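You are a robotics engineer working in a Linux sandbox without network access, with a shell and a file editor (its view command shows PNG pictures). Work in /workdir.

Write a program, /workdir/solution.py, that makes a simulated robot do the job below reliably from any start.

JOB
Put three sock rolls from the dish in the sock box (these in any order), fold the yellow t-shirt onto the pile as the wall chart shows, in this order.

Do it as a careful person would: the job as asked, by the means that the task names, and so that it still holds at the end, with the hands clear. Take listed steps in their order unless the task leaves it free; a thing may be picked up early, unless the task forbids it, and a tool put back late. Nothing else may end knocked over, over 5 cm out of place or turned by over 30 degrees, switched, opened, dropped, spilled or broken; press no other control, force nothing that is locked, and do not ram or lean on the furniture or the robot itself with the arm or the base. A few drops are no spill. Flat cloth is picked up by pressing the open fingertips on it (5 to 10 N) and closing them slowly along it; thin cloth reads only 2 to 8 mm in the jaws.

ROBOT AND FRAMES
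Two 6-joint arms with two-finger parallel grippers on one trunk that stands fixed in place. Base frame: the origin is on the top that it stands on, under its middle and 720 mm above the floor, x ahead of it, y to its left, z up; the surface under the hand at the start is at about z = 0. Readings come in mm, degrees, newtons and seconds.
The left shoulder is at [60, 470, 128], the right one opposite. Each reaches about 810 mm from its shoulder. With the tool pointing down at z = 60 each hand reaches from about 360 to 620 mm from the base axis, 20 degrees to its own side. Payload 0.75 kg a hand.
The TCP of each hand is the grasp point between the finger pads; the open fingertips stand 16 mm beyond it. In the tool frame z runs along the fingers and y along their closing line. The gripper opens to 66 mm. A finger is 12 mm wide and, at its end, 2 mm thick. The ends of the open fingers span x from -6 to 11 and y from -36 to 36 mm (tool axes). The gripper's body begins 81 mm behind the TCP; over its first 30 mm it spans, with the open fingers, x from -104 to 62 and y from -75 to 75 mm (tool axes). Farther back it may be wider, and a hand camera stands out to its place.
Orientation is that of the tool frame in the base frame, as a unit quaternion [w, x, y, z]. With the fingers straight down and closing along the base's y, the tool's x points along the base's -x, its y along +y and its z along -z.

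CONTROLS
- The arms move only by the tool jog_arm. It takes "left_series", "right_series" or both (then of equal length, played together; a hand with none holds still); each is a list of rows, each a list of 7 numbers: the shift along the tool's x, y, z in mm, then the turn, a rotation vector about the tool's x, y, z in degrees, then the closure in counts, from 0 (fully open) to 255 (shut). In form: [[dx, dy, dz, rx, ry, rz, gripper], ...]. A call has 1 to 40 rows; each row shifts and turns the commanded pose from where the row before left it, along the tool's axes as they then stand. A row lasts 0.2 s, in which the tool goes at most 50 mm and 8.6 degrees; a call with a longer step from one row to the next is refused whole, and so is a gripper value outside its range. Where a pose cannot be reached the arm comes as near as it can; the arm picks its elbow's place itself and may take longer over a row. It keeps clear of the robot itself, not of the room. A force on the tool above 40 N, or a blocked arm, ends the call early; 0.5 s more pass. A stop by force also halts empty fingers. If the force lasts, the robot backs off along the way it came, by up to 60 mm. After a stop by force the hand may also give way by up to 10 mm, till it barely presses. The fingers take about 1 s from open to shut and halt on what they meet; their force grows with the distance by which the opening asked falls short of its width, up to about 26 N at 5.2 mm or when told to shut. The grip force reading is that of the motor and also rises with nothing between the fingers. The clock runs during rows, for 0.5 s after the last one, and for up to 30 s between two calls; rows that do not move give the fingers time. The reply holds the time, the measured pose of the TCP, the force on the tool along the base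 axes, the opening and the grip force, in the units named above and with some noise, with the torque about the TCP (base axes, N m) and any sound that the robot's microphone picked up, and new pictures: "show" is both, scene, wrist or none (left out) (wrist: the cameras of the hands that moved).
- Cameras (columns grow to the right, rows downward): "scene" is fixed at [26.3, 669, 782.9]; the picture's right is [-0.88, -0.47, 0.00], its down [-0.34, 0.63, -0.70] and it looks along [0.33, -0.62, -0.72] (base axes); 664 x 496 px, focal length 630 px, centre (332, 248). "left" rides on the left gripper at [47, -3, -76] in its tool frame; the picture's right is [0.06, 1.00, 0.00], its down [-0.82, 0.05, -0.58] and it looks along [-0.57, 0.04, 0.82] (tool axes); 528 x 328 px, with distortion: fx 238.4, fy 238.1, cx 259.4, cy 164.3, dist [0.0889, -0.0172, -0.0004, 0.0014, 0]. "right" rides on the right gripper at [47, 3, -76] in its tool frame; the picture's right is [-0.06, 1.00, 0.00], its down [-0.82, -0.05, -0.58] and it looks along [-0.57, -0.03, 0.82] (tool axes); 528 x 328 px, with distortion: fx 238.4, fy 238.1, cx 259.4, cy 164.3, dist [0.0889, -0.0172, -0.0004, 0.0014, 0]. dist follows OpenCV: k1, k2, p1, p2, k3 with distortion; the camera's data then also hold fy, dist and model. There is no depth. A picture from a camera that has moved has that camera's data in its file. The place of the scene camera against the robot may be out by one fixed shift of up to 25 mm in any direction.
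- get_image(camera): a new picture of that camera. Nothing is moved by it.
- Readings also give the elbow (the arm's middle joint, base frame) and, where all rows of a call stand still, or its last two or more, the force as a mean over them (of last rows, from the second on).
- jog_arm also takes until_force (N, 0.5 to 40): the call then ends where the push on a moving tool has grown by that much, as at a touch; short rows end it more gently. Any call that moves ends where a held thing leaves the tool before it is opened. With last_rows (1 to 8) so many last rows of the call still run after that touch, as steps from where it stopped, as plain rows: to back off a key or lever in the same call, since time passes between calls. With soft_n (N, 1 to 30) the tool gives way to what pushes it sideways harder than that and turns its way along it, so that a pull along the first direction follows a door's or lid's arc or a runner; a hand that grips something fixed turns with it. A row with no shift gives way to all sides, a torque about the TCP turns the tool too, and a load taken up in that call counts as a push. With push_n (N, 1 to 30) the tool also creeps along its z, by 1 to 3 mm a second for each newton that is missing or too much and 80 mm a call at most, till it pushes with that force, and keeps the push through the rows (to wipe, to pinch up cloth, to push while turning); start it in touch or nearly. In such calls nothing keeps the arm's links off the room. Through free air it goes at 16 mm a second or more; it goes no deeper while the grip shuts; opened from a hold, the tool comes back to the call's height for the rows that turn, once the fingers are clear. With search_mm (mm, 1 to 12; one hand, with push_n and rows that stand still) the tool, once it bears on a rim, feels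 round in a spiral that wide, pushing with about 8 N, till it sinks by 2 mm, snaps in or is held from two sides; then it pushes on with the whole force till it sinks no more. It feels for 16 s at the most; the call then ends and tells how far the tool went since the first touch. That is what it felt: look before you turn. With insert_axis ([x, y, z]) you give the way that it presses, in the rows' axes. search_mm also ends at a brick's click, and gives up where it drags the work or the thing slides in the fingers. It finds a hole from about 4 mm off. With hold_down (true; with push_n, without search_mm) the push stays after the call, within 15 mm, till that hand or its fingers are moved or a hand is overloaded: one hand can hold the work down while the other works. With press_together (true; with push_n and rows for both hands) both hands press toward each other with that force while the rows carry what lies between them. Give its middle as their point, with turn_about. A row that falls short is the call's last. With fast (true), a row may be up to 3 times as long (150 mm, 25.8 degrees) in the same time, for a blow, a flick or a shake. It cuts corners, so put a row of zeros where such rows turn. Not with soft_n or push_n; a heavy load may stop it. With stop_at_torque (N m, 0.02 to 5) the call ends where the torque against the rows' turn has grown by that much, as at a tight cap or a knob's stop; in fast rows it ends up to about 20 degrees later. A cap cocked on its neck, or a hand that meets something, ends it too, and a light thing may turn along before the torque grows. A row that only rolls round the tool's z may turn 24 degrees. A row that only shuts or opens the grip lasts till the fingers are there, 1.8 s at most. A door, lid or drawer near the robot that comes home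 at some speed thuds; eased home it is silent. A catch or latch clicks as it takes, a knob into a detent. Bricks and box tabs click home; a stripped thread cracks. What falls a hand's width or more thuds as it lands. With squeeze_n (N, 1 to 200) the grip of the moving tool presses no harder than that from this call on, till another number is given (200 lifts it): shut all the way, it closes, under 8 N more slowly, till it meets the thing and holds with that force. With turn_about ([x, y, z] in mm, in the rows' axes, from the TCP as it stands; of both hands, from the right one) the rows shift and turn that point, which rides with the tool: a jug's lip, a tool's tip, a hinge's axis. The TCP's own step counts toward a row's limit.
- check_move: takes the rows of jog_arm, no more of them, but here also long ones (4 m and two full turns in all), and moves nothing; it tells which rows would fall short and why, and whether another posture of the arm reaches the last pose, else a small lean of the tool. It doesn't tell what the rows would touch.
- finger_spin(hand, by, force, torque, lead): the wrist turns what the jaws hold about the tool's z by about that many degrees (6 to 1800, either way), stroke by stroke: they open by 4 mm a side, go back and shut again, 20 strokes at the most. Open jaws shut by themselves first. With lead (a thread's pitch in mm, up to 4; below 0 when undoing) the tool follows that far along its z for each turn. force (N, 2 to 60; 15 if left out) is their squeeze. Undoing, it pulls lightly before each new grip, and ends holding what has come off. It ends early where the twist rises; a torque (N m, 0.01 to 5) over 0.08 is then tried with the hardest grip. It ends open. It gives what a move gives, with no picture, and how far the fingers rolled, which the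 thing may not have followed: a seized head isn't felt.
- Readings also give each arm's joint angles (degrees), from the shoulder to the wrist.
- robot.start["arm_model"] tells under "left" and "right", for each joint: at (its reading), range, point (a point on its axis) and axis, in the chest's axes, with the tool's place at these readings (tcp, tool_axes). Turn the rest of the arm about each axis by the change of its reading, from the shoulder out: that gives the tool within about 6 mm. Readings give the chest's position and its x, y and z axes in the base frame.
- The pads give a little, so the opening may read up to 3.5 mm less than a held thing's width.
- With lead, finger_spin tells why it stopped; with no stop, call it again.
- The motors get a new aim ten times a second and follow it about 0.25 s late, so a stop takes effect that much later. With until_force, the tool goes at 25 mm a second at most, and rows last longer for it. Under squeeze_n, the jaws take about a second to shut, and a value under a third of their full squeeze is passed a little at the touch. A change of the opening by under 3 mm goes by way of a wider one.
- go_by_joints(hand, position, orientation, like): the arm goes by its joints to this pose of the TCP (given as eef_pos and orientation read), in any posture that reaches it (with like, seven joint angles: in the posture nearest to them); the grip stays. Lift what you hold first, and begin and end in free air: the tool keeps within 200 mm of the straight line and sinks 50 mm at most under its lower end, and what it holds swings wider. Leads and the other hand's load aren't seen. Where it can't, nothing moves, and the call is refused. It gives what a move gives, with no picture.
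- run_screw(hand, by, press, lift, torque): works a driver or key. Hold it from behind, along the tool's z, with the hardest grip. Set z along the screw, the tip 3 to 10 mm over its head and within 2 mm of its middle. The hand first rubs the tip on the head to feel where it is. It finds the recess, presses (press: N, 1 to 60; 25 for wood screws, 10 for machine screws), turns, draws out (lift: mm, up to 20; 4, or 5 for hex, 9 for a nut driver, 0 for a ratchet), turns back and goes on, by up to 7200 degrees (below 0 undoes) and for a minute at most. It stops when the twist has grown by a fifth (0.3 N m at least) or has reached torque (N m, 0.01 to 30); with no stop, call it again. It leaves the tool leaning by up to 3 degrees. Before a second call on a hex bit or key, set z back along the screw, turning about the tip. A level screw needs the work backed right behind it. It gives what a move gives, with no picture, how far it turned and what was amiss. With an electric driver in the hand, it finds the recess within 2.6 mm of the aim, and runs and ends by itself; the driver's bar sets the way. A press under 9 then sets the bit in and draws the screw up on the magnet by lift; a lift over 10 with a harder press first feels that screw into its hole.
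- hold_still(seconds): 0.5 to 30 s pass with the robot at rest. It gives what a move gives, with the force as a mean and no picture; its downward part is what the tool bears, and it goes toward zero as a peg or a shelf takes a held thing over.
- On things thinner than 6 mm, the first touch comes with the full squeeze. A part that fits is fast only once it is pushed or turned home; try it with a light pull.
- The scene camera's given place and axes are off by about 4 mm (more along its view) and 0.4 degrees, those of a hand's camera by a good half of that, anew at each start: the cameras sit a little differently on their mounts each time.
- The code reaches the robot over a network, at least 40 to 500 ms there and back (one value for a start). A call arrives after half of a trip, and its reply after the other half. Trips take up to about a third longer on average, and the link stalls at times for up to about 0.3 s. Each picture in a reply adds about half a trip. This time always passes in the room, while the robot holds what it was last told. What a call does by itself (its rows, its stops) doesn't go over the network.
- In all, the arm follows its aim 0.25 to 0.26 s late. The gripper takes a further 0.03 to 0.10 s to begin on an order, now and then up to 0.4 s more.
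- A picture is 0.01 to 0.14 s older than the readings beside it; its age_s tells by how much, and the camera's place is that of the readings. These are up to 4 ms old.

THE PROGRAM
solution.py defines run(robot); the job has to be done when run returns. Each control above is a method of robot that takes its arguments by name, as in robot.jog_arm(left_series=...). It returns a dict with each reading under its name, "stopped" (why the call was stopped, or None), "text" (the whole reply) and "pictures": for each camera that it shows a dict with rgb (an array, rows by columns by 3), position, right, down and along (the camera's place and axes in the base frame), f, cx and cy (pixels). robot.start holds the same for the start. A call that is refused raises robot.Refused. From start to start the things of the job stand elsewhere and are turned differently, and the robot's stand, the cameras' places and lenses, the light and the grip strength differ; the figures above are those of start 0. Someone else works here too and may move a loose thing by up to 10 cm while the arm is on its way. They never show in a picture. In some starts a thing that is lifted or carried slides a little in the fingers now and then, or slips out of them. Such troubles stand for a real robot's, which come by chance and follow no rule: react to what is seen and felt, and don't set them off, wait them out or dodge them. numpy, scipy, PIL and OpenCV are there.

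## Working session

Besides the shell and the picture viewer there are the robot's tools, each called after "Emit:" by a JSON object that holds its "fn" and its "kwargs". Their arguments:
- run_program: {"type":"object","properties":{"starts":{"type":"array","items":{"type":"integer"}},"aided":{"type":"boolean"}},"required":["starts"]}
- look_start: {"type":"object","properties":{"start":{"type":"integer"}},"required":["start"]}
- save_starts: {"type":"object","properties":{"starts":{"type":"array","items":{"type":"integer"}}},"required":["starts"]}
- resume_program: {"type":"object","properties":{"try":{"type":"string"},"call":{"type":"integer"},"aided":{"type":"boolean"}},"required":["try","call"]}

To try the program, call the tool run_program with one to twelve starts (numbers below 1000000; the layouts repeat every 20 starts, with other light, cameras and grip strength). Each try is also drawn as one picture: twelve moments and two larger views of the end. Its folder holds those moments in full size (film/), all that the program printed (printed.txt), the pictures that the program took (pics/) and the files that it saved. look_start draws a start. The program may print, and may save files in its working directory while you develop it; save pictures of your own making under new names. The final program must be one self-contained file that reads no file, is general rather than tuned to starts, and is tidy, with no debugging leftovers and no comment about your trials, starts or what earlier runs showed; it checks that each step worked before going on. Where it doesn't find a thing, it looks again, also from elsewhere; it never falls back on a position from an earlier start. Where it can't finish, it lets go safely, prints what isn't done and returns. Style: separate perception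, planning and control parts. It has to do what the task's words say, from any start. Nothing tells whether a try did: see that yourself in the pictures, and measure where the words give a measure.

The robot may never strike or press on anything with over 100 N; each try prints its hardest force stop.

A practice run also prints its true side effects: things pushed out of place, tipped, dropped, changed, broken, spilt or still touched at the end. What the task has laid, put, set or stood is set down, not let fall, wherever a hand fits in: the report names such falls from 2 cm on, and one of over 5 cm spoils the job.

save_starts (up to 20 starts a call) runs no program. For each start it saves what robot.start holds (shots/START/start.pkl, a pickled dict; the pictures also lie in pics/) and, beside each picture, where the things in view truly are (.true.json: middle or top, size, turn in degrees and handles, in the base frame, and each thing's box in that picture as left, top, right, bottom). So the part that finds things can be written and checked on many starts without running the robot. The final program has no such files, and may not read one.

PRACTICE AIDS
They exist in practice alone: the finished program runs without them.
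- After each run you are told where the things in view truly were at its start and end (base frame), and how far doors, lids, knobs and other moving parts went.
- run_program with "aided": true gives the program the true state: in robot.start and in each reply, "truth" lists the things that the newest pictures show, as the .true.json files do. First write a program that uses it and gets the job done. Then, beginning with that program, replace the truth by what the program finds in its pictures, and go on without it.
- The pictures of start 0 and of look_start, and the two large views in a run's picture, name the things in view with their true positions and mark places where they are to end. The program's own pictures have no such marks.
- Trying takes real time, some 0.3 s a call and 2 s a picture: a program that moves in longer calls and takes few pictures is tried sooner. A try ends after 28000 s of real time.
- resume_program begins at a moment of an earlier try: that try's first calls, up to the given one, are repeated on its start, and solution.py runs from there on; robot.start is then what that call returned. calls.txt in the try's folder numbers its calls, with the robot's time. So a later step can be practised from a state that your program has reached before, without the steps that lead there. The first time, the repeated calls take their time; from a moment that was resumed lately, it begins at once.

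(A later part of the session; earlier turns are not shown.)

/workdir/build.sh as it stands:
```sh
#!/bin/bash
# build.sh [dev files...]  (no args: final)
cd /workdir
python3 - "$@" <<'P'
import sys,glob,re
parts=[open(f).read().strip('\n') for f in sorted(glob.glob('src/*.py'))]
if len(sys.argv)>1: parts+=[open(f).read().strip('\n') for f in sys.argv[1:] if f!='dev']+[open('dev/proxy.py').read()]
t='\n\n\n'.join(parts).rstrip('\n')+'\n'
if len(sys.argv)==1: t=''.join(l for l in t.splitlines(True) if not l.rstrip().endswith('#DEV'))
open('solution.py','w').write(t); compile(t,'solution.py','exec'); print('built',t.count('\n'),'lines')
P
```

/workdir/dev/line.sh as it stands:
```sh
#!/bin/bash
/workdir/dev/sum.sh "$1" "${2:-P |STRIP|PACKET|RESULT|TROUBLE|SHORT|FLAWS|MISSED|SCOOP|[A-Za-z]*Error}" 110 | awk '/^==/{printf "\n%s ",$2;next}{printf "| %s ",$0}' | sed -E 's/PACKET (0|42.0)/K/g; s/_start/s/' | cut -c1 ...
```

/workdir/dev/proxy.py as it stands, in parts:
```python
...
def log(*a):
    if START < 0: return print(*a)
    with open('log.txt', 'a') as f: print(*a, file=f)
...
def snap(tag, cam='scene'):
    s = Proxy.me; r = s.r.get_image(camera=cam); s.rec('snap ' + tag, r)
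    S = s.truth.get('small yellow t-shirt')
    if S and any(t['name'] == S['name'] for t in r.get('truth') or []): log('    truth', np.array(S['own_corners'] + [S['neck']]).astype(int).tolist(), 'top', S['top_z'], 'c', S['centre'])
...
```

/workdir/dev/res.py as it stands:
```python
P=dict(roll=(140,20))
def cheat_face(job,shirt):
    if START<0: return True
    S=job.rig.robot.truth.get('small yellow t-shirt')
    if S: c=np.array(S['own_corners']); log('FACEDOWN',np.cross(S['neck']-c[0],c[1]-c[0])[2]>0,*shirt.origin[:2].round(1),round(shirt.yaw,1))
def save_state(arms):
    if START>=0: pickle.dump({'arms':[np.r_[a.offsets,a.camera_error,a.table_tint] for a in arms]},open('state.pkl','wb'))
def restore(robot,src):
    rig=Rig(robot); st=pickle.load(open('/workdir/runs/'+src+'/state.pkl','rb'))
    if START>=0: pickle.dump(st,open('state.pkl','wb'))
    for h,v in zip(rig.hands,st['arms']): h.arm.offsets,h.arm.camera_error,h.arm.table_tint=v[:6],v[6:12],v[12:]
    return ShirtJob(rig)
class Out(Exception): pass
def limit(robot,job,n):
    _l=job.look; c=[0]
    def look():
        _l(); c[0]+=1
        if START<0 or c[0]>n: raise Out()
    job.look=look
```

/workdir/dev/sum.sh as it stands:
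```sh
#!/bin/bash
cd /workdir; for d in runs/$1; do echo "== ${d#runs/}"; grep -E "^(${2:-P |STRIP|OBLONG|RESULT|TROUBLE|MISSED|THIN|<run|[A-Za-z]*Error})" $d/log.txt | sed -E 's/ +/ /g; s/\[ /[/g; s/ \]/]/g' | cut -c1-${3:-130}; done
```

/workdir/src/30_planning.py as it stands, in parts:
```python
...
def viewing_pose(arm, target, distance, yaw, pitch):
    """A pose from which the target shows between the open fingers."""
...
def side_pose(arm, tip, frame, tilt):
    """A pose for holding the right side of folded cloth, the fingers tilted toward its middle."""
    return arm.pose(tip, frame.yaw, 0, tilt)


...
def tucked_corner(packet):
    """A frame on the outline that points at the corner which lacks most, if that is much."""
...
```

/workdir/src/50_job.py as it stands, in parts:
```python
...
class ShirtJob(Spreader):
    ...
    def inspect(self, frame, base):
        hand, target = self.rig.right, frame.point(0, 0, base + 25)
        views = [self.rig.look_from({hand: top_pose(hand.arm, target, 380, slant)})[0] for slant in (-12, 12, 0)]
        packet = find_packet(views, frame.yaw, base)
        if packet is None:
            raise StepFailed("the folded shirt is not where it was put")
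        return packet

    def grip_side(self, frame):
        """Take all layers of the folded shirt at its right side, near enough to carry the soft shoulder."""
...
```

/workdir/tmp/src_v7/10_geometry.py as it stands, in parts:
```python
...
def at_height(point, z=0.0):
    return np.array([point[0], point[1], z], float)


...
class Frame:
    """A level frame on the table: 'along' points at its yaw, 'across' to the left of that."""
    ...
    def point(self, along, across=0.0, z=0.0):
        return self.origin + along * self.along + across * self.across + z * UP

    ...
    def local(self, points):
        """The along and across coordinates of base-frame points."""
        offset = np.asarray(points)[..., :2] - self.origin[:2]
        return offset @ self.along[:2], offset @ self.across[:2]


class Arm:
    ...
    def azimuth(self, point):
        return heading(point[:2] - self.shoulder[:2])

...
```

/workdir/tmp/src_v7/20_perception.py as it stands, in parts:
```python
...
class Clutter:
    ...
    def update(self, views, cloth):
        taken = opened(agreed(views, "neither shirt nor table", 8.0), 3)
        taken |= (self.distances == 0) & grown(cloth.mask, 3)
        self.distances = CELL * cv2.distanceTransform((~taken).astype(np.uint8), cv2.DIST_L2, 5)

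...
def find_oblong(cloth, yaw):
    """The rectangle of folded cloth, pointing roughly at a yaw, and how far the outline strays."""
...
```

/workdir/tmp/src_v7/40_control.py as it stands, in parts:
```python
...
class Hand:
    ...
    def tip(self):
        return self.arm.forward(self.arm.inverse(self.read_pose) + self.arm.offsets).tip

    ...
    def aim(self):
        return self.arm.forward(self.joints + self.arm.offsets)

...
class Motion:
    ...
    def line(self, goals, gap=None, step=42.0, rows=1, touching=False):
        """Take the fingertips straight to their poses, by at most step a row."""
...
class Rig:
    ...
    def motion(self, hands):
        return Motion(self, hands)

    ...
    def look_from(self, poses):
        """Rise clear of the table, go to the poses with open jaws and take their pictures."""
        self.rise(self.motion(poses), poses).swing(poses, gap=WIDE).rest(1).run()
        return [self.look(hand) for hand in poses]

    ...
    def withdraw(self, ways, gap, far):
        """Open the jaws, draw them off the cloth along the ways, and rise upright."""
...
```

Emit:
{"fn": "run_program", "kwargs": {"starts": [1042,1070,1095,1119,1134,1147,1168,1185,1217,1231,1249,1272], "aided": true}}

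```text
start 1042: the program ran to its end; ended at 460 s after 205 calls; force stops 0; side effects: none; picture: runs/026_start1042/film.png
truly, at the start (base frame, mm): sock roll middle [430.0, 243.0, 22.0], turned -92.0 degrees; sock box top [285.0, 340.0, 4.0], turned -90.0 degrees; sock roll middle [442.0, 314.0, 22.0], turned -99.0 degrees; sock roll middle [454.0, 385.0, 22.0], turned -106.0 degrees; small yellow t-shirt middle [282.0, -69.0, 32.0], its own corners (two of the hem, then the upper outer ends) [[361.0, -65.0, 1.0], [289.0, -73.0, 1.0], [233.0, 29.0, 1.0], [337.0, -146.0, 1.0]], the middle of its top edge [198.0, -47.0, 5.0], 20% lying open; folded pink t-shirt middle [282.0, -434.0, 31.0], turned -93.0 degrees; folded blue t-shirt middle [287.0, -448.0, 10.0], turned -97.0 degrees; sock box middle [285.0, 340.0, 28.0], turned -90.0 degrees; dish middle [442.0, 314.0, 8.0], turned -99.0 degrees
truly, at the end (base frame, mm): sock roll middle [281.0, 286.0, 22.0], turned -90.0 degrees; sock box top [285.0, 340.0, 4.0], turned -90.0 degrees; sock roll middle [281.0, 340.0, 22.0], turned -90.0 degrees; sock roll middle [284.0, 395.0, 22.0], turned -90.0 degrees; small yellow t-shirt middle [281.0, -435.0, 55.0], its own corners (two of the hem, then the upper outer ends) [[349.0, -422.0, 53.0], [326.0, -435.0, 59.0], [298.0, -502.0, 55.0], [304.0, -385.0, 51.0]], the middle of its top edge [394.0, -446.0, 42.0], 27% lying open; folded pink t-shirt middle [282.0, -434.0, 31.0], turned -93.0 degrees; folded blue t-shirt middle [287.0, -448.0, 10.0], turned -97.0 degrees

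start 1070: the program ran to its end; ended at 431 s after 227 calls; force stops 0; side effects: none; picture: runs/026_start1070/film.png
truly, at the start (base frame, mm): sock roll middle [444.0, 334.0, 22.0], turned -102.0 degrees; sock box top [285.0, 340.0, 4.0], turned -90.0 degrees; sock roll middle [430.0, 263.0, 22.0], turned -95.0 degrees; sock roll middle [459.0, 404.0, 22.0], turned -109.0 degrees; small yellow t-shirt middle [282.0, -69.0, 32.0], its own corners (two of the hem, then the upper outer ends) [[361.0, -65.0, 1.0], [289.0, -73.0, 1.0], [233.0, 29.0, 1.0], [337.0, -146.0, 1.0]], the middle of its top edge [198.0, -47.0, 5.0], 20% lying open; folded pink t-shirt middle [352.0, -449.0, 31.0], turned -71.0 degrees; folded blue t-shirt middle [365.0, -450.0, 10.0], turned -74.0 degrees; sock box middle [285.0, 340.0, 28.0], turned -90.0 degrees; dish middle [444.0, 334.0, 8.0], turned -102.0 degrees
truly, at the end (base frame, mm): sock roll middle [281.0, 283.0, 22.0], turned -90.0 degrees; sock box top [285.0, 340.0, 4.0], turned -90.0 degrees; sock roll middle [280.0, 339.0, 22.0], turned -90.0 degrees; sock roll middle [280.0, 395.0, 22.0], turned -90.0 degrees; small yellow t-shirt middle [350.0, -452.0, 48.0], its own corners (two of the hem, then the upper outer ends) [[396.0, -376.0, 49.0], [411.0, -464.0, 51.0], [390.0, -530.0, 49.0], [408.0, -462.0, 55.0]], the middle of its top edge [454.0, -418.0, 43.0], 30% lying open; folded pink t-shirt middle [392.0, -475.0, 31.0], turned -64.0 degrees; folded blue t-shirt middle [366.0, -450.0, 10.0], turned -74.0 degrees
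something sticks out

start 1095: the program ran to its end; ended at 431 s after 229 calls; force stops 0; side effects: none; picture: runs/026_start1095/film.png
truly, at the start (base frame, mm): sock roll middle [452.0, 256.0, 22.0], turned -85.0 degrees; sock box top [284.0, 330.0, 4.0], turned -97.0 degrees; sock roll middle [457.0, 400.0, 22.0], turned -99.0 degrees; sock roll middle [454.0, 328.0, 22.0], turned -92.0 degrees; small yellow t-shirt middle [282.0, -69.0, 32.0], its own corners (two of the hem, then the upper outer ends) [[361.0, -65.0, 1.0], [289.0, -73.0, 1.0], [233.0, 29.0, 1.0], [337.0, -146.0, 1.0]], the middle of its top edge [198.0, -47.0, 5.0], 20% lying open; folded pink t-shirt middle [295.0, -441.0, 31.0], turned -68.0 degrees; sock box middle [284.0, 330.0, 28.0], turned -97.0 degrees; folded blue t-shirt middle [308.0, -444.0, 10.0], turned -70.0 degrees; dish middle [454.0, 328.0, 8.0], turned -92.0 degrees
truly, at the end (base frame, mm): sock roll middle [272.0, 279.0, 22.0], turned -97.0 degrees; sock box top [284.0, 330.0, 4.0], turned -97.0 degrees; sock roll middle [280.0, 331.0, 22.0], turned -96.0 degrees; sock roll middle [285.0, 384.0, 22.0], turned -97.0 degrees; small yellow t-shirt middle [302.0, -445.0, 54.0], its own corners (two of the hem, then the upper outer ends) [[349.0, -399.0, 50.0], [354.0, -460.0, 50.0], [340.0, -485.0, 53.0], [308.0, -401.0, 51.0]], the middle of its top edge [415.0, -412.0, 32.0], 29% lying open; folded pink t-shirt middle [295.0, -441.0, 31.0], turned -68.0 degrees; folded blue t-shirt middle [308.0, -444.0, 10.0], turned -70.0 degrees

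start 1119: the program ran to its end; ended at 448 s after 229 calls; force stops 0; side effects: none; picture: runs/026_start1119/film.png
truly, at the start (base frame, mm): sock roll middle [448.0, 328.0, 22.0], turned -84.0 degrees; sock box top [275.0, 291.0, 4.0], turned -99.0 degrees; sock roll middle [455.0, 256.0, 22.0], turned -77.0 degrees; sock roll middle [441.0, 400.0, 22.0], turned -91.0 degrees; small yellow t-shirt middle [282.0, -69.0, 32.0], its own corners (two of the hem, then the upper outer ends) [[361.0, -65.0, 1.0], [289.0, -73.0, 1.0], [233.0, 29.0, 1.0], [337.0, -146.0, 1.0]], the middle of its top edge [198.0, -47.0, 5.0], 20% lying open; folded pink t-shirt middle [405.0, -439.0, 31.0], turned -71.0 degrees; folded blue t-shirt middle [419.0, -440.0, 10.0], turned -74.0 degrees; sock box middle [275.0, 291.0, 28.0], turned -99.0 degrees; dish middle [448.0, 328.0, 8.0], turned -84.0 degrees
truly, at the end (base frame, mm): sock roll middle [265.0, 237.0, 22.0], turned -99.0 degrees; sock box top [275.0, 291.0, 4.0], turned -99.0 degrees; sock roll middle [272.0, 291.0, 22.0], turned -99.0 degrees; sock roll middle [282.0, 343.0, 22.0], turned -99.0 degrees; small yellow t-shirt middle [400.0, -443.0, 55.0], its own corners (two of the hem, then the upper outer ends) [[458.0, -391.0, 54.0], [466.0, -439.0, 53.0], [418.0, -523.0, 50.0], [421.0, -399.0, 52.0]], the middle of its top edge [508.0, -416.0, 43.0], 28% lying open; folded pink t-shirt middle [406.0, -439.0, 31.0], turned -71.0 degrees; folded blue t-shirt middle [419.0, -440.0, 10.0], turned -74.0 degrees
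something sticks out

start 1134: the program ran to its end; ended at 448 s after 210 calls; force stops 0; side effects: none; picture: runs/026_start1134/film.png
truly, at the start (base frame, mm): sock roll middle [450.0, 327.0, 22.0], turned -97.0 degrees; sock box top [289.0, 328.0, 4.0], turned -91.0 degrees; sock roll middle [442.0, 255.0, 22.0], turned -90.0 degrees; sock roll middle [459.0, 398.0, 22.0], turned -104.0 degrees; small yellow t-shirt middle [282.0, -69.0, 32.0], its own corners (two of the hem, then the upper outer ends) [[361.0, -65.0, 1.0], [289.0, -73.0, 1.0], [233.0, 29.0, 1.0], [337.0, -146.0, 1.0]], the middle of its top edge [198.0, -47.0, 5.0], 20% lying open; folded pink t-shirt middle [402.0, -434.0, 31.0], turned -121.0 degrees; folded blue t-shirt middle [405.0, -442.0, 10.0], turned -123.0 degrees; sock box middle [289.0, 328.0, 28.0], turned -91.0 degrees; dish middle [450.0, 327.0, 8.0], turned -97.0 degrees
truly, at the end (base frame, mm): sock roll middle [285.0, 269.0, 22.0], turned -91.0 degrees; sock box top [289.0, 328.0, 4.0], turned -91.0 degrees; sock roll middle [284.0, 326.0, 22.0], turned -91.0 degrees; sock roll middle [286.0, 380.0, 22.0], turned -91.0 degrees; small yellow t-shirt middle [395.0, -434.0, 56.0], its own corners (two of the hem, then the upper outer ends) [[459.0, -458.0, 56.0], [440.0, -458.0, 59.0], [382.0, -494.0, 51.0], [449.0, -397.0, 52.0]], the middle of its top edge [484.0, -498.0, 44.0], 27% lying open; folded pink t-shirt middle [402.0, -434.0, 31.0], turned -121.0 degrees; folded blue t-shirt middle [405.0, -442.0, 10.0], turned -123.0 degrees

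start 1147: the program ran to its end; ended at 481 s after 248 calls; force stops 0; side effects: none; picture: runs/026_start1147/film.png
truly, at the start (base frame, mm): sock roll middle [454.0, 394.0, 22.0], turned -107.0 degrees; sock box top [270.0, 338.0, 4.0], turned -93.0 degrees; sock roll middle [430.0, 252.0, 22.0], turned -93.0 degrees; sock roll middle [442.0, 323.0, 22.0], turned -100.0 degrees; small yellow t-shirt middle [282.0, -69.0, 32.0], its own corners (two of the hem, then the upper outer ends) [[361.0, -65.0, 1.0], [289.0, -73.0, 1.0], [233.0, 29.0, 1.0], [337.0, -146.0, 1.0]], the middle of its top edge [198.0, -47.0, 5.0], 20% lying open; folded pink t-shirt middle [382.0, -448.0, 31.0], turned -102.0 degrees; folded blue t-shirt middle [390.0, -461.0, 10.0], turned -105.0 degrees; sock box middle [270.0, 338.0, 28.0], turned -93.0 degrees; dish middle [442.0, 323.0, 8.0], turned -100.0 degrees
truly, at the end (base frame, mm): sock roll middle [266.0, 282.0, 22.0], turned -93.0 degrees; sock box top [270.0, 338.0, 4.0], turned -93.0 degrees; sock roll middle [268.0, 338.0, 22.0], turned -93.0 degrees; sock roll middle [270.0, 390.0, 22.0], turned -93.0 degrees; small yellow t-shirt middle [374.0, -446.0, 56.0], its own corners (two of the hem, then the upper outer ends) [[437.0, -424.0, 50.0], [414.0, -485.0, 53.0], [397.0, -508.0, 51.0], [408.0, -409.0, 50.0]], the middle of its top edge [479.0, -484.0, 43.0], 26% lying open; folded pink t-shirt middle [382.0, -448.0, 31.0], turned -102.0 degrees; folded blue t-shirt middle [390.0, -461.0, 10.0], turned -105.0 degrees

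start 1168: the program ran to its end; ended at 415 s after 215 calls; force stops 0; side effects: none; picture: runs/026_start1168/film.png
truly, at the start (base frame, mm): sock roll middle [463.0, 388.0, 22.0], turned -100.0 degrees; sock box top [278.0, 325.0, 4.0], turned -92.0 degrees; sock roll middle [460.0, 317.0, 22.0], turned -93.0 degrees; sock roll middle [456.0, 245.0, 22.0], turned -86.0 degrees; small yellow t-shirt middle [282.0, -69.0, 32.0], its own corners (two of the hem, then the upper outer ends) [[361.0, -65.0, 1.0], [289.0, -73.0, 1.0], [233.0, 29.0, 1.0], [337.0, -146.0, 1.0]], the middle of its top edge [198.0, -47.0, 5.0], 20% lying open; folded pink t-shirt middle [397.0, -453.0, 31.0], turned -113.0 degrees; folded blue t-shirt middle [402.0, -460.0, 10.0], turned -116.0 degrees; sock box middle [278.0, 325.0, 28.0], turned -92.0 degrees; dish middle [460.0, 317.0, 8.0], turned -93.0 degrees
truly, at the end (base frame, mm): sock roll middle [272.0, 272.0, 22.0], turned -92.0 degrees; sock box top [278.0, 325.0, 4.0], turned -92.0 degrees; sock roll middle [273.0, 324.0, 22.0], turned -91.0 degrees; sock roll middle [276.0, 379.0, 22.0], turned -90.0 degrees; small yellow t-shirt middle [389.0, -434.0, 53.0], its own corners (two of the hem, then the upper outer ends) [[461.0, -407.0, 51.0], [437.0, -462.0, 62.0], [381.0, -457.0, 58.0], [457.0, -404.0, 53.0]], the middle of its top edge [487.0, -490.0, 43.0], 29% lying open; folded pink t-shirt middle [395.0, -468.0, 31.0], turned -111.0 degrees; folded blue t-shirt middle [401.0, -462.0, 10.0], turned -115.0 degrees

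start 1185: the program ran to its end; ended at 393 s after 197 calls; force stops 0; side effects: none; picture: runs/026_start1185/film.png
truly, at the start (base frame, mm): sock roll middle [448.0, 243.0, 22.0], turned -82.0 degrees; sock box top [274.0, 333.0, 4.0], turned -86.0 degrees; sock roll middle [447.0, 315.0, 22.0], turned -89.0 degrees; sock roll middle [446.0, 387.0, 22.0], turned -96.0 degrees; small yellow t-shirt middle [282.0, -69.0, 32.0], its own corners (two of the hem, then the upper outer ends) [[361.0, -65.0, 1.0], [289.0, -73.0, 1.0], [233.0, 29.0, 1.0], [337.0, -146.0, 1.0]], the middle of its top edge [198.0, -47.0, 5.0], 20% lying open; folded pink t-shirt middle [374.0, -440.0, 31.0], turned -91.0 degrees; folded blue t-shirt middle [384.0, -450.0, 10.0], turned -94.0 degrees; sock box middle [274.0, 333.0, 28.0], turned -86.0 degrees; dish middle [447.0, 315.0, 8.0], turned -89.0 degrees
truly, at the end (base frame, mm): sock roll middle [272.0, 278.0, 22.0], turned -86.0 degrees; sock box top [274.0, 333.0, 4.0], turned -86.0 degrees; sock roll middle [267.0, 332.0, 22.0], turned -86.0 degrees; sock roll middle [263.0, 388.0, 22.0], turned -86.0 degrees; small yellow t-shirt middle [369.0, -441.0, 54.0], its own corners (two of the hem, then the upper outer ends) [[446.0, -409.0, 48.0], [428.0, -502.0, 54.0], [394.0, -538.0, 58.0], [374.0, -405.0, 53.0]], the middle of its top edge [488.0, -442.0, 43.0], 29% lying open; folded pink t-shirt middle [374.0, -443.0, 31.0], turned -91.0 degrees; folded blue t-shirt middle [384.0, -450.0, 10.0], turned -94.0 degrees

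start 1217: the program ran to its end; ended at 374 s after 208 calls; force stops 0; side effects: none; picture: runs/026_start1217/film.png
truly, at the start (base frame, mm): sock roll middle [446.0, 257.0, 22.0], turned -89.0 degrees; sock box top [273.0, 311.0, 4.0], turned -99.0 degrees; sock roll middle [453.0, 329.0, 22.0], turned -96.0 degrees; sock roll middle [461.0, 400.0, 22.0], turned -103.0 degrees; small yellow t-shirt middle [282.0, -69.0, 32.0], its own corners (two of the hem, then the upper outer ends) [[361.0, -65.0, 1.0], [289.0, -73.0, 1.0], [233.0, 29.0, 1.0], [337.0, -146.0, 1.0]], the middle of its top edge [198.0, -47.0, 5.0], 20% lying open; folded pink t-shirt middle [410.0, -452.0, 31.0], turned -105.0 degrees; folded blue t-shirt middle [417.0, -463.0, 10.0], turned -108.0 degrees; sock box middle [273.0, 311.0, 28.0], turned -99.0 degrees; dish middle [453.0, 329.0, 8.0], turned -96.0 degrees
truly, at the end (base frame, mm): sock roll middle [261.0, 257.0, 22.0], turned -100.0 degrees; sock box top [273.0, 311.0, 4.0], turned -99.0 degrees; sock roll middle [269.0, 310.0, 22.0], turned -99.0 degrees; sock roll middle [278.0, 363.0, 22.0], turned -99.0 degrees; small yellow t-shirt middle [404.0, -450.0, 56.0], its own corners (two of the hem, then the upper outer ends) [[464.0, -445.0, 56.0], [455.0, -477.0, 57.0], [423.0, -503.0, 55.0], [441.0, -424.0, 56.0]], the middle of its top edge [500.0, -491.0, 43.0], 27% lying open; folded pink t-shirt middle [410.0, -452.0, 31.0], turned -105.0 degrees; folded blue t-shirt middle [417.0, -463.0, 10.0], turned -108.0 degrees

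start 1231: the program ran to its end; ended at 432 s after 223 calls; force stops 0; side effects: none; picture: runs/026_start1231/film.png
truly, at the start (base frame, mm): sock roll middle [429.0, 328.0, 22.0], turned -93.0 degrees; sock box top [285.0, 333.0, 4.0], turned -88.0 degrees; sock roll middle [425.0, 257.0, 22.0], turned -86.0 degrees; sock roll middle [432.0, 400.0, 22.0], turned -100.0 degrees; small yellow t-shirt middle [288.0, -51.0, 32.0], its own corners (two of the hem, then the upper outer ends) [[209.0, -55.0, 1.0], [281.0, -47.0, 1.0], [337.0, -149.0, 1.0], [233.0, 26.0, 1.0]], the middle of its top edge [372.0, -73.0, 5.0], 21% lying open; folded pink t-shirt middle [301.0, -461.0, 31.0], turned -76.0 degrees; folded blue t-shirt middle [314.0, -460.0, 10.0], turned -79.0 degrees; sock box middle [285.0, 333.0, 28.0], turned -88.0 degrees; dish middle [429.0, 328.0, 8.0], turned -93.0 degrees
truly, at the end (base frame, mm): sock roll middle [280.0, 278.0, 22.0], turned -88.0 degrees; sock box top [286.0, 333.0, 4.0], turned -88.0 degrees; sock roll middle [280.0, 333.0, 22.0], turned -88.0 degrees; sock roll middle [280.0, 390.0, 22.0], turned -87.0 degrees; small yellow t-shirt middle [259.0, -65.0, 15.0], its own corners (two of the hem, then the upper outer ends) [[195.0, -105.0, 11.0], [203.0, -57.0, 13.0], [235.0, -22.0, 16.0], [216.0, -86.0, 14.0]], the middle of its top edge [144.0, -57.0, 2.0], 29% lying open

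start 1249: the program ran to its end; ended at 455 s after 227 calls; force stops 0; side effects: none; picture: runs/026_start1249/film.png
truly, at the start (base frame, mm): sock roll middle [467.0, 389.0, 22.0], turned -105.0 degrees; sock box top [280.0, 319.0, 4.0], turned -86.0 degrees; sock roll middle [449.0, 247.0, 22.0], turned -91.0 degrees; sock roll middle [458.0, 318.0, 22.0], turned -98.0 degrees; small yellow t-shirt middle [288.0, -51.0, 32.0], its own corners (two of the hem, then the upper outer ends) [[209.0, -55.0, 1.0], [281.0, -47.0, 1.0], [337.0, -149.0, 1.0], [233.0, 26.0, 1.0]], the middle of its top edge [372.0, -73.0, 5.0], 21% lying open; folded pink t-shirt middle [383.0, -457.0, 31.0], turned -106.0 degrees; folded blue t-shirt middle [390.0, -468.0, 10.0], turned -108.0 degrees; sock box middle [280.0, 319.0, 28.0], turned -86.0 degrees; dish middle [458.0, 318.0, 8.0], turned -98.0 degrees
truly, at the end (base frame, mm): sock roll middle [283.0, 265.0, 22.0], turned -86.0 degrees; sock box top [280.0, 319.0, 4.0], turned -86.0 degrees; sock roll middle [280.0, 318.0, 22.0], turned -86.0 degrees; sock roll middle [275.0, 372.0, 22.0], turned -86.0 degrees; small yellow t-shirt middle [259.0, -80.0, 15.0], its own corners (two of the hem, then the upper outer ends) [[201.0, -115.0, 7.0], [205.0, -87.0, 15.0], [241.0, -13.0, 13.0], [229.0, -49.0, 24.0]], the middle of its top edge [136.0, -66.0, 2.0], 29% lying open

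start 1272: the program ran to its end; ended at 525 s after 230 calls; force stops 0; side effects: none; picture: runs/026_start1272/film.png
truly, at the start (base frame, mm): sock roll middle [471.0, 398.0, 22.0], turned -102.0 degrees; sock box top [284.0, 339.0, 4.0], turned -91.0 degrees; sock roll middle [465.0, 326.0, 22.0], turned -95.0 degrees; sock roll middle [459.0, 254.0, 22.0], turned -88.0 degrees; small yellow t-shirt middle [288.0, -51.0, 32.0], its own corners (two of the hem, then the upper outer ends) [[209.0, -55.0, 1.0], [281.0, -47.0, 1.0], [337.0, -149.0, 1.0], [233.0, 26.0, 1.0]], the middle of its top edge [372.0, -73.0, 5.0], 21% lying open; folded pink t-shirt middle [369.0, -439.0, 31.0], turned -107.0 degrees; folded blue t-shirt middle [376.0, -449.0, 10.0], turned -109.0 degrees; sock box middle [284.0, 339.0, 28.0], turned -91.0 degrees; dish middle [465.0, 326.0, 8.0], turned -95.0 degrees
truly, at the end (base frame, mm): sock roll middle [284.0, 286.0, 22.0], turned -92.0 degrees; sock box top [284.0, 339.0, 4.0], turned -91.0 degrees; sock roll middle [282.0, 340.0, 22.0], turned -91.0 degrees; sock roll middle [282.0, 394.0, 22.0], turned -90.0 degrees; small yellow t-shirt middle [251.0, -64.0, 13.0], its own corners (two of the hem, then the upper outer ends) [[190.0, -130.0, 5.0], [204.0, -69.0, 12.0], [201.0, -17.0, 15.0], [225.0, -73.0, 15.0]], the middle of its top edge [129.0, -71.0, 2.0], 29% lying open
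```

```bash
cd /workdir; dev/line.sh '026_*' 'P|STRIP|SCOOP|GAPS|RESULT|FLAWS|TROUBLE|MISSED' 330; python3 dev/stages2.py '026_*' 9 2>/dev/null
```

```text
026s1042 | P 0 6 A | STRIP [429.5 166.5 11.3] | K [218.8 173.6 12. 98.8 46. 28.2 2.7 6.] | SCOOP 7.6 [9.1 -55.6] | K [209.5 180.3 9.4 95.4 53.2 30. 3. 0.] | GAPS [10. 20. 3. 30.] | K [212.2 179.7 8.6 97.3 36. 28. 3.4 0.] | GAPS [10. 19. 6. 20.] | RESULT [8.5 -2. 0.6 0.] | FLAWS [] 
026s1070 | P 0 14 A | STRIP [426.2 183.8 11.8] | K [227.6 196.1 12.7 96.9 38. 26.1 3.3 0.] | SCOOP 6.7 [18.8 -76.2] | K [214.8 193.6 17. 92.6 41.8 25.8 3.3 8.] | GAPS [10. 30. 7. 22.] | K [218.4 193.5 19. 92.6 36. 22.8 2.7 4.] | GAPS [12. 34. 7. 22.] | K [218.3 192.5 18.2 92.4 35.9 23. 2.8 -2.] | K [218.5 192.6 18.8 92.3 33.9 23
026s1095 | P 0 22 A | STRIP [425.5 181.4 11.1] | K [224.8 181.5 14.5 98.9 43.7 25.7 3.7 -2.] | SCOOP 6.2 [24.9 -66.4] | K [219. 187.1 15.4 95.4 38. 27.2 4.1 -2.] | GAPS [10. 28. 2. 14.] | K [222.2 186.9 17.8 92.2 41.5 30. 3.2 -6.] | GAPS [13. 32. 1. 15.] | K [219.2 186.2 14.3 93.8 39.7 28.5 3.2 -6.] | K [220.3 185.1 15.5 93.1 34
026s1119 | P 0 14 B | STRIP [427. 175.4 11.9] | K [223.6 182. 10.1 98.2 43.8 25.6 3.5 -6.] | SCOOP 6.8 [18.1 -62.9] | K [220.7 190.3 18.1 87.7 52. 27.6 3.7 -2.] | GAPS [15. 28. 2. 46.] | K [222.9 191.9 19.5 87.6 44. 26.1 3.4 0.] | GAPS [17. 28. 2. 48.] | K [223.4 189.1 19.7 88.2 41.7 27.2 3.4 0.] | K [223.5 188.9 19.8 89.3 39.8 
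026s1134 | P 0 6 A | STRIP [431. 170.3 9.9] | K [221.9 180.1 11.4 98.3 45.2 29.4 2.9 -2.] | SCOOP 6.8 [10.7 -63.7] | K [212.1 182.2 9.8 94.6 44. 29.9 2.6 -8.] | GAPS [11. 26. 2. 17.] | K [212.8 181.5 10.5 95.5 40. 29.3 2.5 -6.] | K [212.4 181.7 11.4 97. 36. 27.4 2.9 -4.] | RESULT [3.1 -5.9 -1.1 0.] | FLAWS [] 
026s1147 | P 0 14 A | STRIP [427.9 175.2 8.8] | K [227. 180.1 11.8 98.1 34.5 25.8 3. -2.] | SCOOP 6.8 [15.6 -62.] | K [215.5 185.5 8.1 85. 48. 27.9 2.9 -4.] | GAPS [6. 34. 1. 59.] | K [216.6 183.9 10.5 84.7 48. 28.6 1.8 -4.] | GAPS [8. 32. 2. 61.] | K [218.2 184. 12.2 84.2 46. 27.5 1.6 -8.] | K [218.5 182.4 11.5 87.3 43.5 26. 2.
026s1168 | P 0 22 A | STRIP [430.2 178.9 8.9] | K [225.4 190.4 10. 97.3 40. 25.5 2.7 0.] | SCOOP 3.6 [26.3 -69.8] | SCOOP 4.7 [23.9 -63.6] | SCOOP 6.2 [27.3 -53.2] | K [208. 188.6 11.2 97. 45.8 28.7 3.4 -10.] | GAPS [14. 10. 6. 24.] | K [211.1 189.4 12.9 96.6 34. 27.6 3.1 -10.] | RESULT [-0.9 8.4 5. 1148.] | FLAWS [] 
026s1185 | P 0 14 B | STRIP [421.9 178.4 10.7] | K [218.5 187. 9.3 98.2 43.7 30. 1.6 2.] | SCOOP 8.7 [18.2 -66.] | K [213.4 188.8 11.4 98.4 42. 28. 2.9 10.] | GAPS [16. 22. -4. 8.] | K [222.7 189.7 8.1 95. 37.4 27.7 2.8 10.] | RESULT [6.8 -0.9 -4.2 0.] | FLAWS [] 
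026s1217 | P 0 6 A | STRIP [432.4 176.1 9.8] | K [225.2 178.8 10.8 97.8 42.2 29.5 3.4 0.] | SCOOP 4.4 [7.4 -63.2] | SCOOP 6.0 [7.7 -56.] | K [208.4 183.8 12.2 94.8 49.5 31.7 3.1 -12.] | GAPS [8. 13. 2. 27.] | K [213.5 184.8 13.5 96.9 38. 28.1 3.2 -12.] | GAPS [8. 12. 5. 20.] | RESULT [3.2 -0.7 -1. 56.] | FLAWS [] 
026s1231 | P 0 14 A | STRIP [430.7 174.3 13.4] 
026s1249 | P 0 22 A | STRIP [428.9 168.9 11.1] 
026s1272 | P 0 14 B | STRIP [430.1 177.4 10.8] 
```

View /workdir/tmp/m.png

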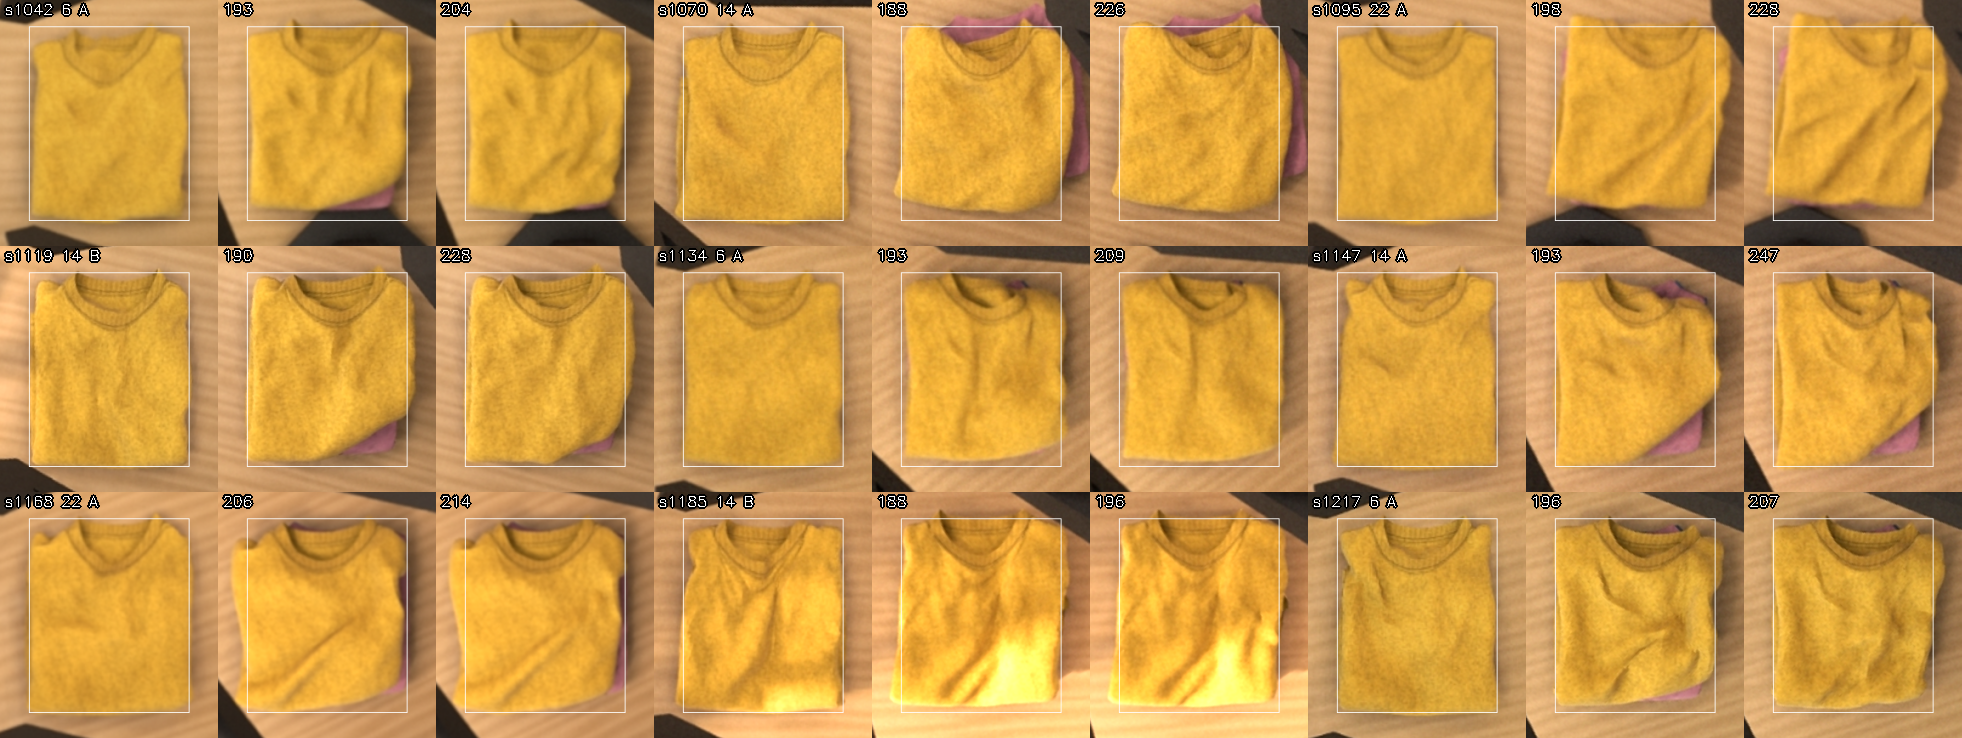

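```bash
cd /workdir && cat > dev/x12.py <<'E'
def corners(job,F,tag):
    snap('drag'); S=job.rig.robot.truth['small yellow t-shirt']; h=job.rig.right
    C=np.array(S['corners']); a,c=Frame(h.tip,F.yaw).local(C); k=np.argsort(c)[:2]; k=k[np.argsort(-a[k])]
    log('C',tag,'z',round(h.tip[2]),'collar,fold corner',np.c_[a,c,C[:,2]][k].round().tolist(),'left',np.sort(c)[2:].round())
def watch(job,target,d=420):
    h=job.rig.left; job.rig.look_from({h:viewing_pose(h.arm,target,d,h.arm.azimuth(target),30)})
def run(robot):
    P.update(grip=-2)
    job=restore(robot,'022_start779'); rig=job.rig; h=rig.right; job.look(); F=find_oblong(job.cloth,0)[0].frame
    watch(job,F.point(0,-50,50),480); job.grip_side(F); s=h.aim.tip
    def go(d,z,tilt):
        rig.motion([h]).line({h:side_pose(h.arm,at_height(s,z)-d*F.across,F,tilt)},step=22).run(); corners(job,F,(d,z,tilt)); rig.look(rig.left)
    for d,z,t in((10,50,-15),(15,95,-15),(25,125,-15),(25,125,15),(50,125,45),(50,125,75),(55,150,45),(100,80,30),(120,26,10)): go(d,z,t)
    rig.withdraw({h:-F.across},28,12); tucked_corner(job.inspect(Frame(F.point(0,-120),F.yaw),0))
E
./build.sh dev/res.py dev/x12.py; for s in 1231 1249 1272; do grep -E "^(hem|body|LIE|NECK|FACEDOWN|TROUBLE)" runs/026_start$s/log.txt | cut -c1-75 | tr '\n' '|'; echo; done
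```

```text
built 1870 lines
hem None 27456.0|hem (np.float64(2.6), array([274.8, -16.2,   0. ]), -3) 101768.0|hem (np.float64(1.5), array([143.4, -55.3,   0. ]), -1) 133336.0|body [141.1 -55.8   0. ] -0.3 4.2 0.0|NECK (np.float32(2.6951895), np.int64(-4))|FACEDOWN False 141.1 -55.8 -0.3|hem None 86984.0|hem None 105868.0|LIE [ 79.  -55.2   0. ] 12|hem (np.float64(2.9), array([245.3, -24.8,   0. ]), 1) 119240.0|hem (np.float64(1.8), array([151.8, -50.7,   0. ]), -1) 135232.0|body [149.9 -52.4   0. ] 1.4 3.1 0.0|NECK (np.float32(0.3573137), np.int64(0))|FACEDOWN True 149.9 -52.4 1.4|
hem None 26516.0|hem (np.float64(2.0), array([275.3, -35.2,   0. ]), -2) 101252.0|hem (np.float64(1.6), array([153. , -71.6,   0. ]), 0) 132708.0|body [151.  -70.8   0. ] -0.9 2.8 0.0|NECK (np.float32(3.5260556), np.int64(6))|FACEDOWN False 151.0 -70.8 -0.9|hem None 73244.0|hem None 119748.0|LIE [144.8 -64.8   0. ] 0|hem (np.float64(1.8), array([210.1, -64.5,   0. ]), -6) 130224.0|hem (np.float64(1.1), array([157. , -72.8,   0. ]), 2) 136876.0|body [155.7 -72.9   0. ] 2.2 1.9 0.0|NECK (np.float32(0.26783356), np.int64(12))|FACEDOWN True 155.7 -72.9 2.2|
hem None 27240.0|hem (np.float64(2.3), array([280.8, -29.1,   0. ]), -3) 100892.0|hem (np.float64(2.1), array([147. , -55.2,   0. ]), 1) 132900.0|body [145.6 -55.5   0. ] 0.8 2.7 0.0|NECK (np.float32(3.7291582), np.int64(0))|FACEDOWN False 145.6 -55.5 0.8|hem None 91184.0|hem None 117768.0|LIE [153.7 -62.3   0. ] 0|hem (np.float64(1.4), array([222.8, -54. ,   0. ]), 3) 132584.0|hem (np.float64(1.4), array([146.1, -52.1,   0. ]), 1) 133020.0|body [145.1 -52.1   0. ] 2.0 2.3 0.0|NECK (np.float32(0.09754034), np.int64(0))|FACEDOWN True 145.1 -52.1 2.0|
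```

Emit:
{"fn": "resume_program", "kwargs": {"try": "022_start779", "call": 130, "aided": true}}

```text
start 779: the program ran to its end; ended at 281 s after 45 calls; force stops 0; side effects: none; picture: runs/027_start779/film.png
truly, at the start (base frame, mm): sock roll middle [448.0, 328.0, 22.0], turned -84.0 degrees; sock box top [275.0, 291.0, 4.0], turned -99.0 degrees; sock roll middle [455.0, 256.0, 22.0], turned -77.0 degrees; sock roll middle [441.0, 400.0, 22.0], turned -91.0 degrees; small yellow t-shirt middle [282.0, -69.0, 32.0], its own corners (two of the hem, then the upper outer ends) [[361.0, -65.0, 1.0], [289.0, -73.0, 1.0], [233.0, 29.0, 1.0], [337.0, -146.0, 1.0]], the middle of its top edge [198.0, -47.0, 5.0], 20% lying open; folded pink t-shirt middle [405.0, -439.0, 31.0], turned -71.0 degrees; folded blue t-shirt middle [419.0, -440.0, 10.0], turned -74.0 degrees; sock box middle [275.0, 291.0, 28.0], turned -99.0 degrees; dish middle [448.0, 328.0, 8.0], turned -84.0 degrees
truly, at the end (base frame, mm): sock roll middle [448.0, 328.0, 22.0], turned -84.0 degrees; sock box top [275.0, 291.0, 4.0], turned -99.0 degrees; sock roll middle [455.0, 256.0, 22.0], turned -77.0 degrees; sock roll middle [441.0, 400.0, 22.0], turned -91.0 degrees; small yellow t-shirt middle [306.0, -202.0, 17.0], its own corners (two of the hem, then the upper outer ends) [[364.0, -175.0, 7.0], [357.0, -205.0, 10.0], [333.0, -249.0, 17.0], [314.0, -158.0, 10.0]], the middle of its top edge [398.0, -200.0, 2.0], 25% lying open; sock box middle [275.0, 291.0, 28.0], turned -99.0 degrees; dish middle [448.0, 328.0, 8.0], turned -84.0 degrees; folded pink t-shirt middle [405.0, -439.0, 31.0], turned -71.0 degrees; folded blue t-shirt middle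 [419.0, -440.0, 10.0], turned -74.0 degrees
```

```bash
cd /workdir; grep -E "^(C |SCOOP|PACKET|GAPS|Trace|.*Error)" runs/027_start779/log.txt; python3 dev/show.py '027_*' 5 0.75 'crop:snap drag' 'left:go img' 'right:inspect img:2::3'
```

```text
SCOOP 7.1 [  2.5 -61.7]
C (10, 50, -15) z 50 collar,fold corner [[86.0, -46.0, 47.0], [-96.0, -31.0, 51.0]] left [107. 136.]
C (15, 95, -15) z 93 collar,fold corner [[87.0, -46.0, 94.0], [-95.0, -33.0, 96.0]] left [ 84. 104.]
C (25, 125, -15) z 122 collar,fold corner [[103.0, -34.0, 90.0], [-96.0, -32.0, 116.0]] left [50. 88.]
C (25, 125, 15) z 123 collar,fold corner [[73.0, -61.0, 105.0], [-81.0, -55.0, 113.0]] left [50. 84.]
C (50, 125, 45) z 121 collar,fold corner [[66.0, -59.0, 81.0], [-65.0, -60.0, 83.0]] left [ 75. 101.]
C (50, 125, 75) z 124 collar,fold corner [[67.0, -58.0, 82.0], [-62.0, -59.0, 83.0]] left [ 72. 103.]
C (55, 150, 45) z 147 collar,fold corner [[67.0, -62.0, 111.0], [-68.0, -57.0, 105.0]] left [42. 87.]
C (100, 80, 30) z 82 collar,fold corner [[66.0, -58.0, 43.0], [-76.0, -52.0, 47.0]] left [ 92. 121.]
C (120, 26, 10) z 27 collar,fold corner [[91.0, -35.0, 9.0], [-96.0, -37.0, 29.0]] left [114. 142.]
PACKET 0 [220.9 165.1  15.2  95.8  50.   33.5   1.3   6. ]
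GAPS [ 9. 18.  2.  6.]
19
```

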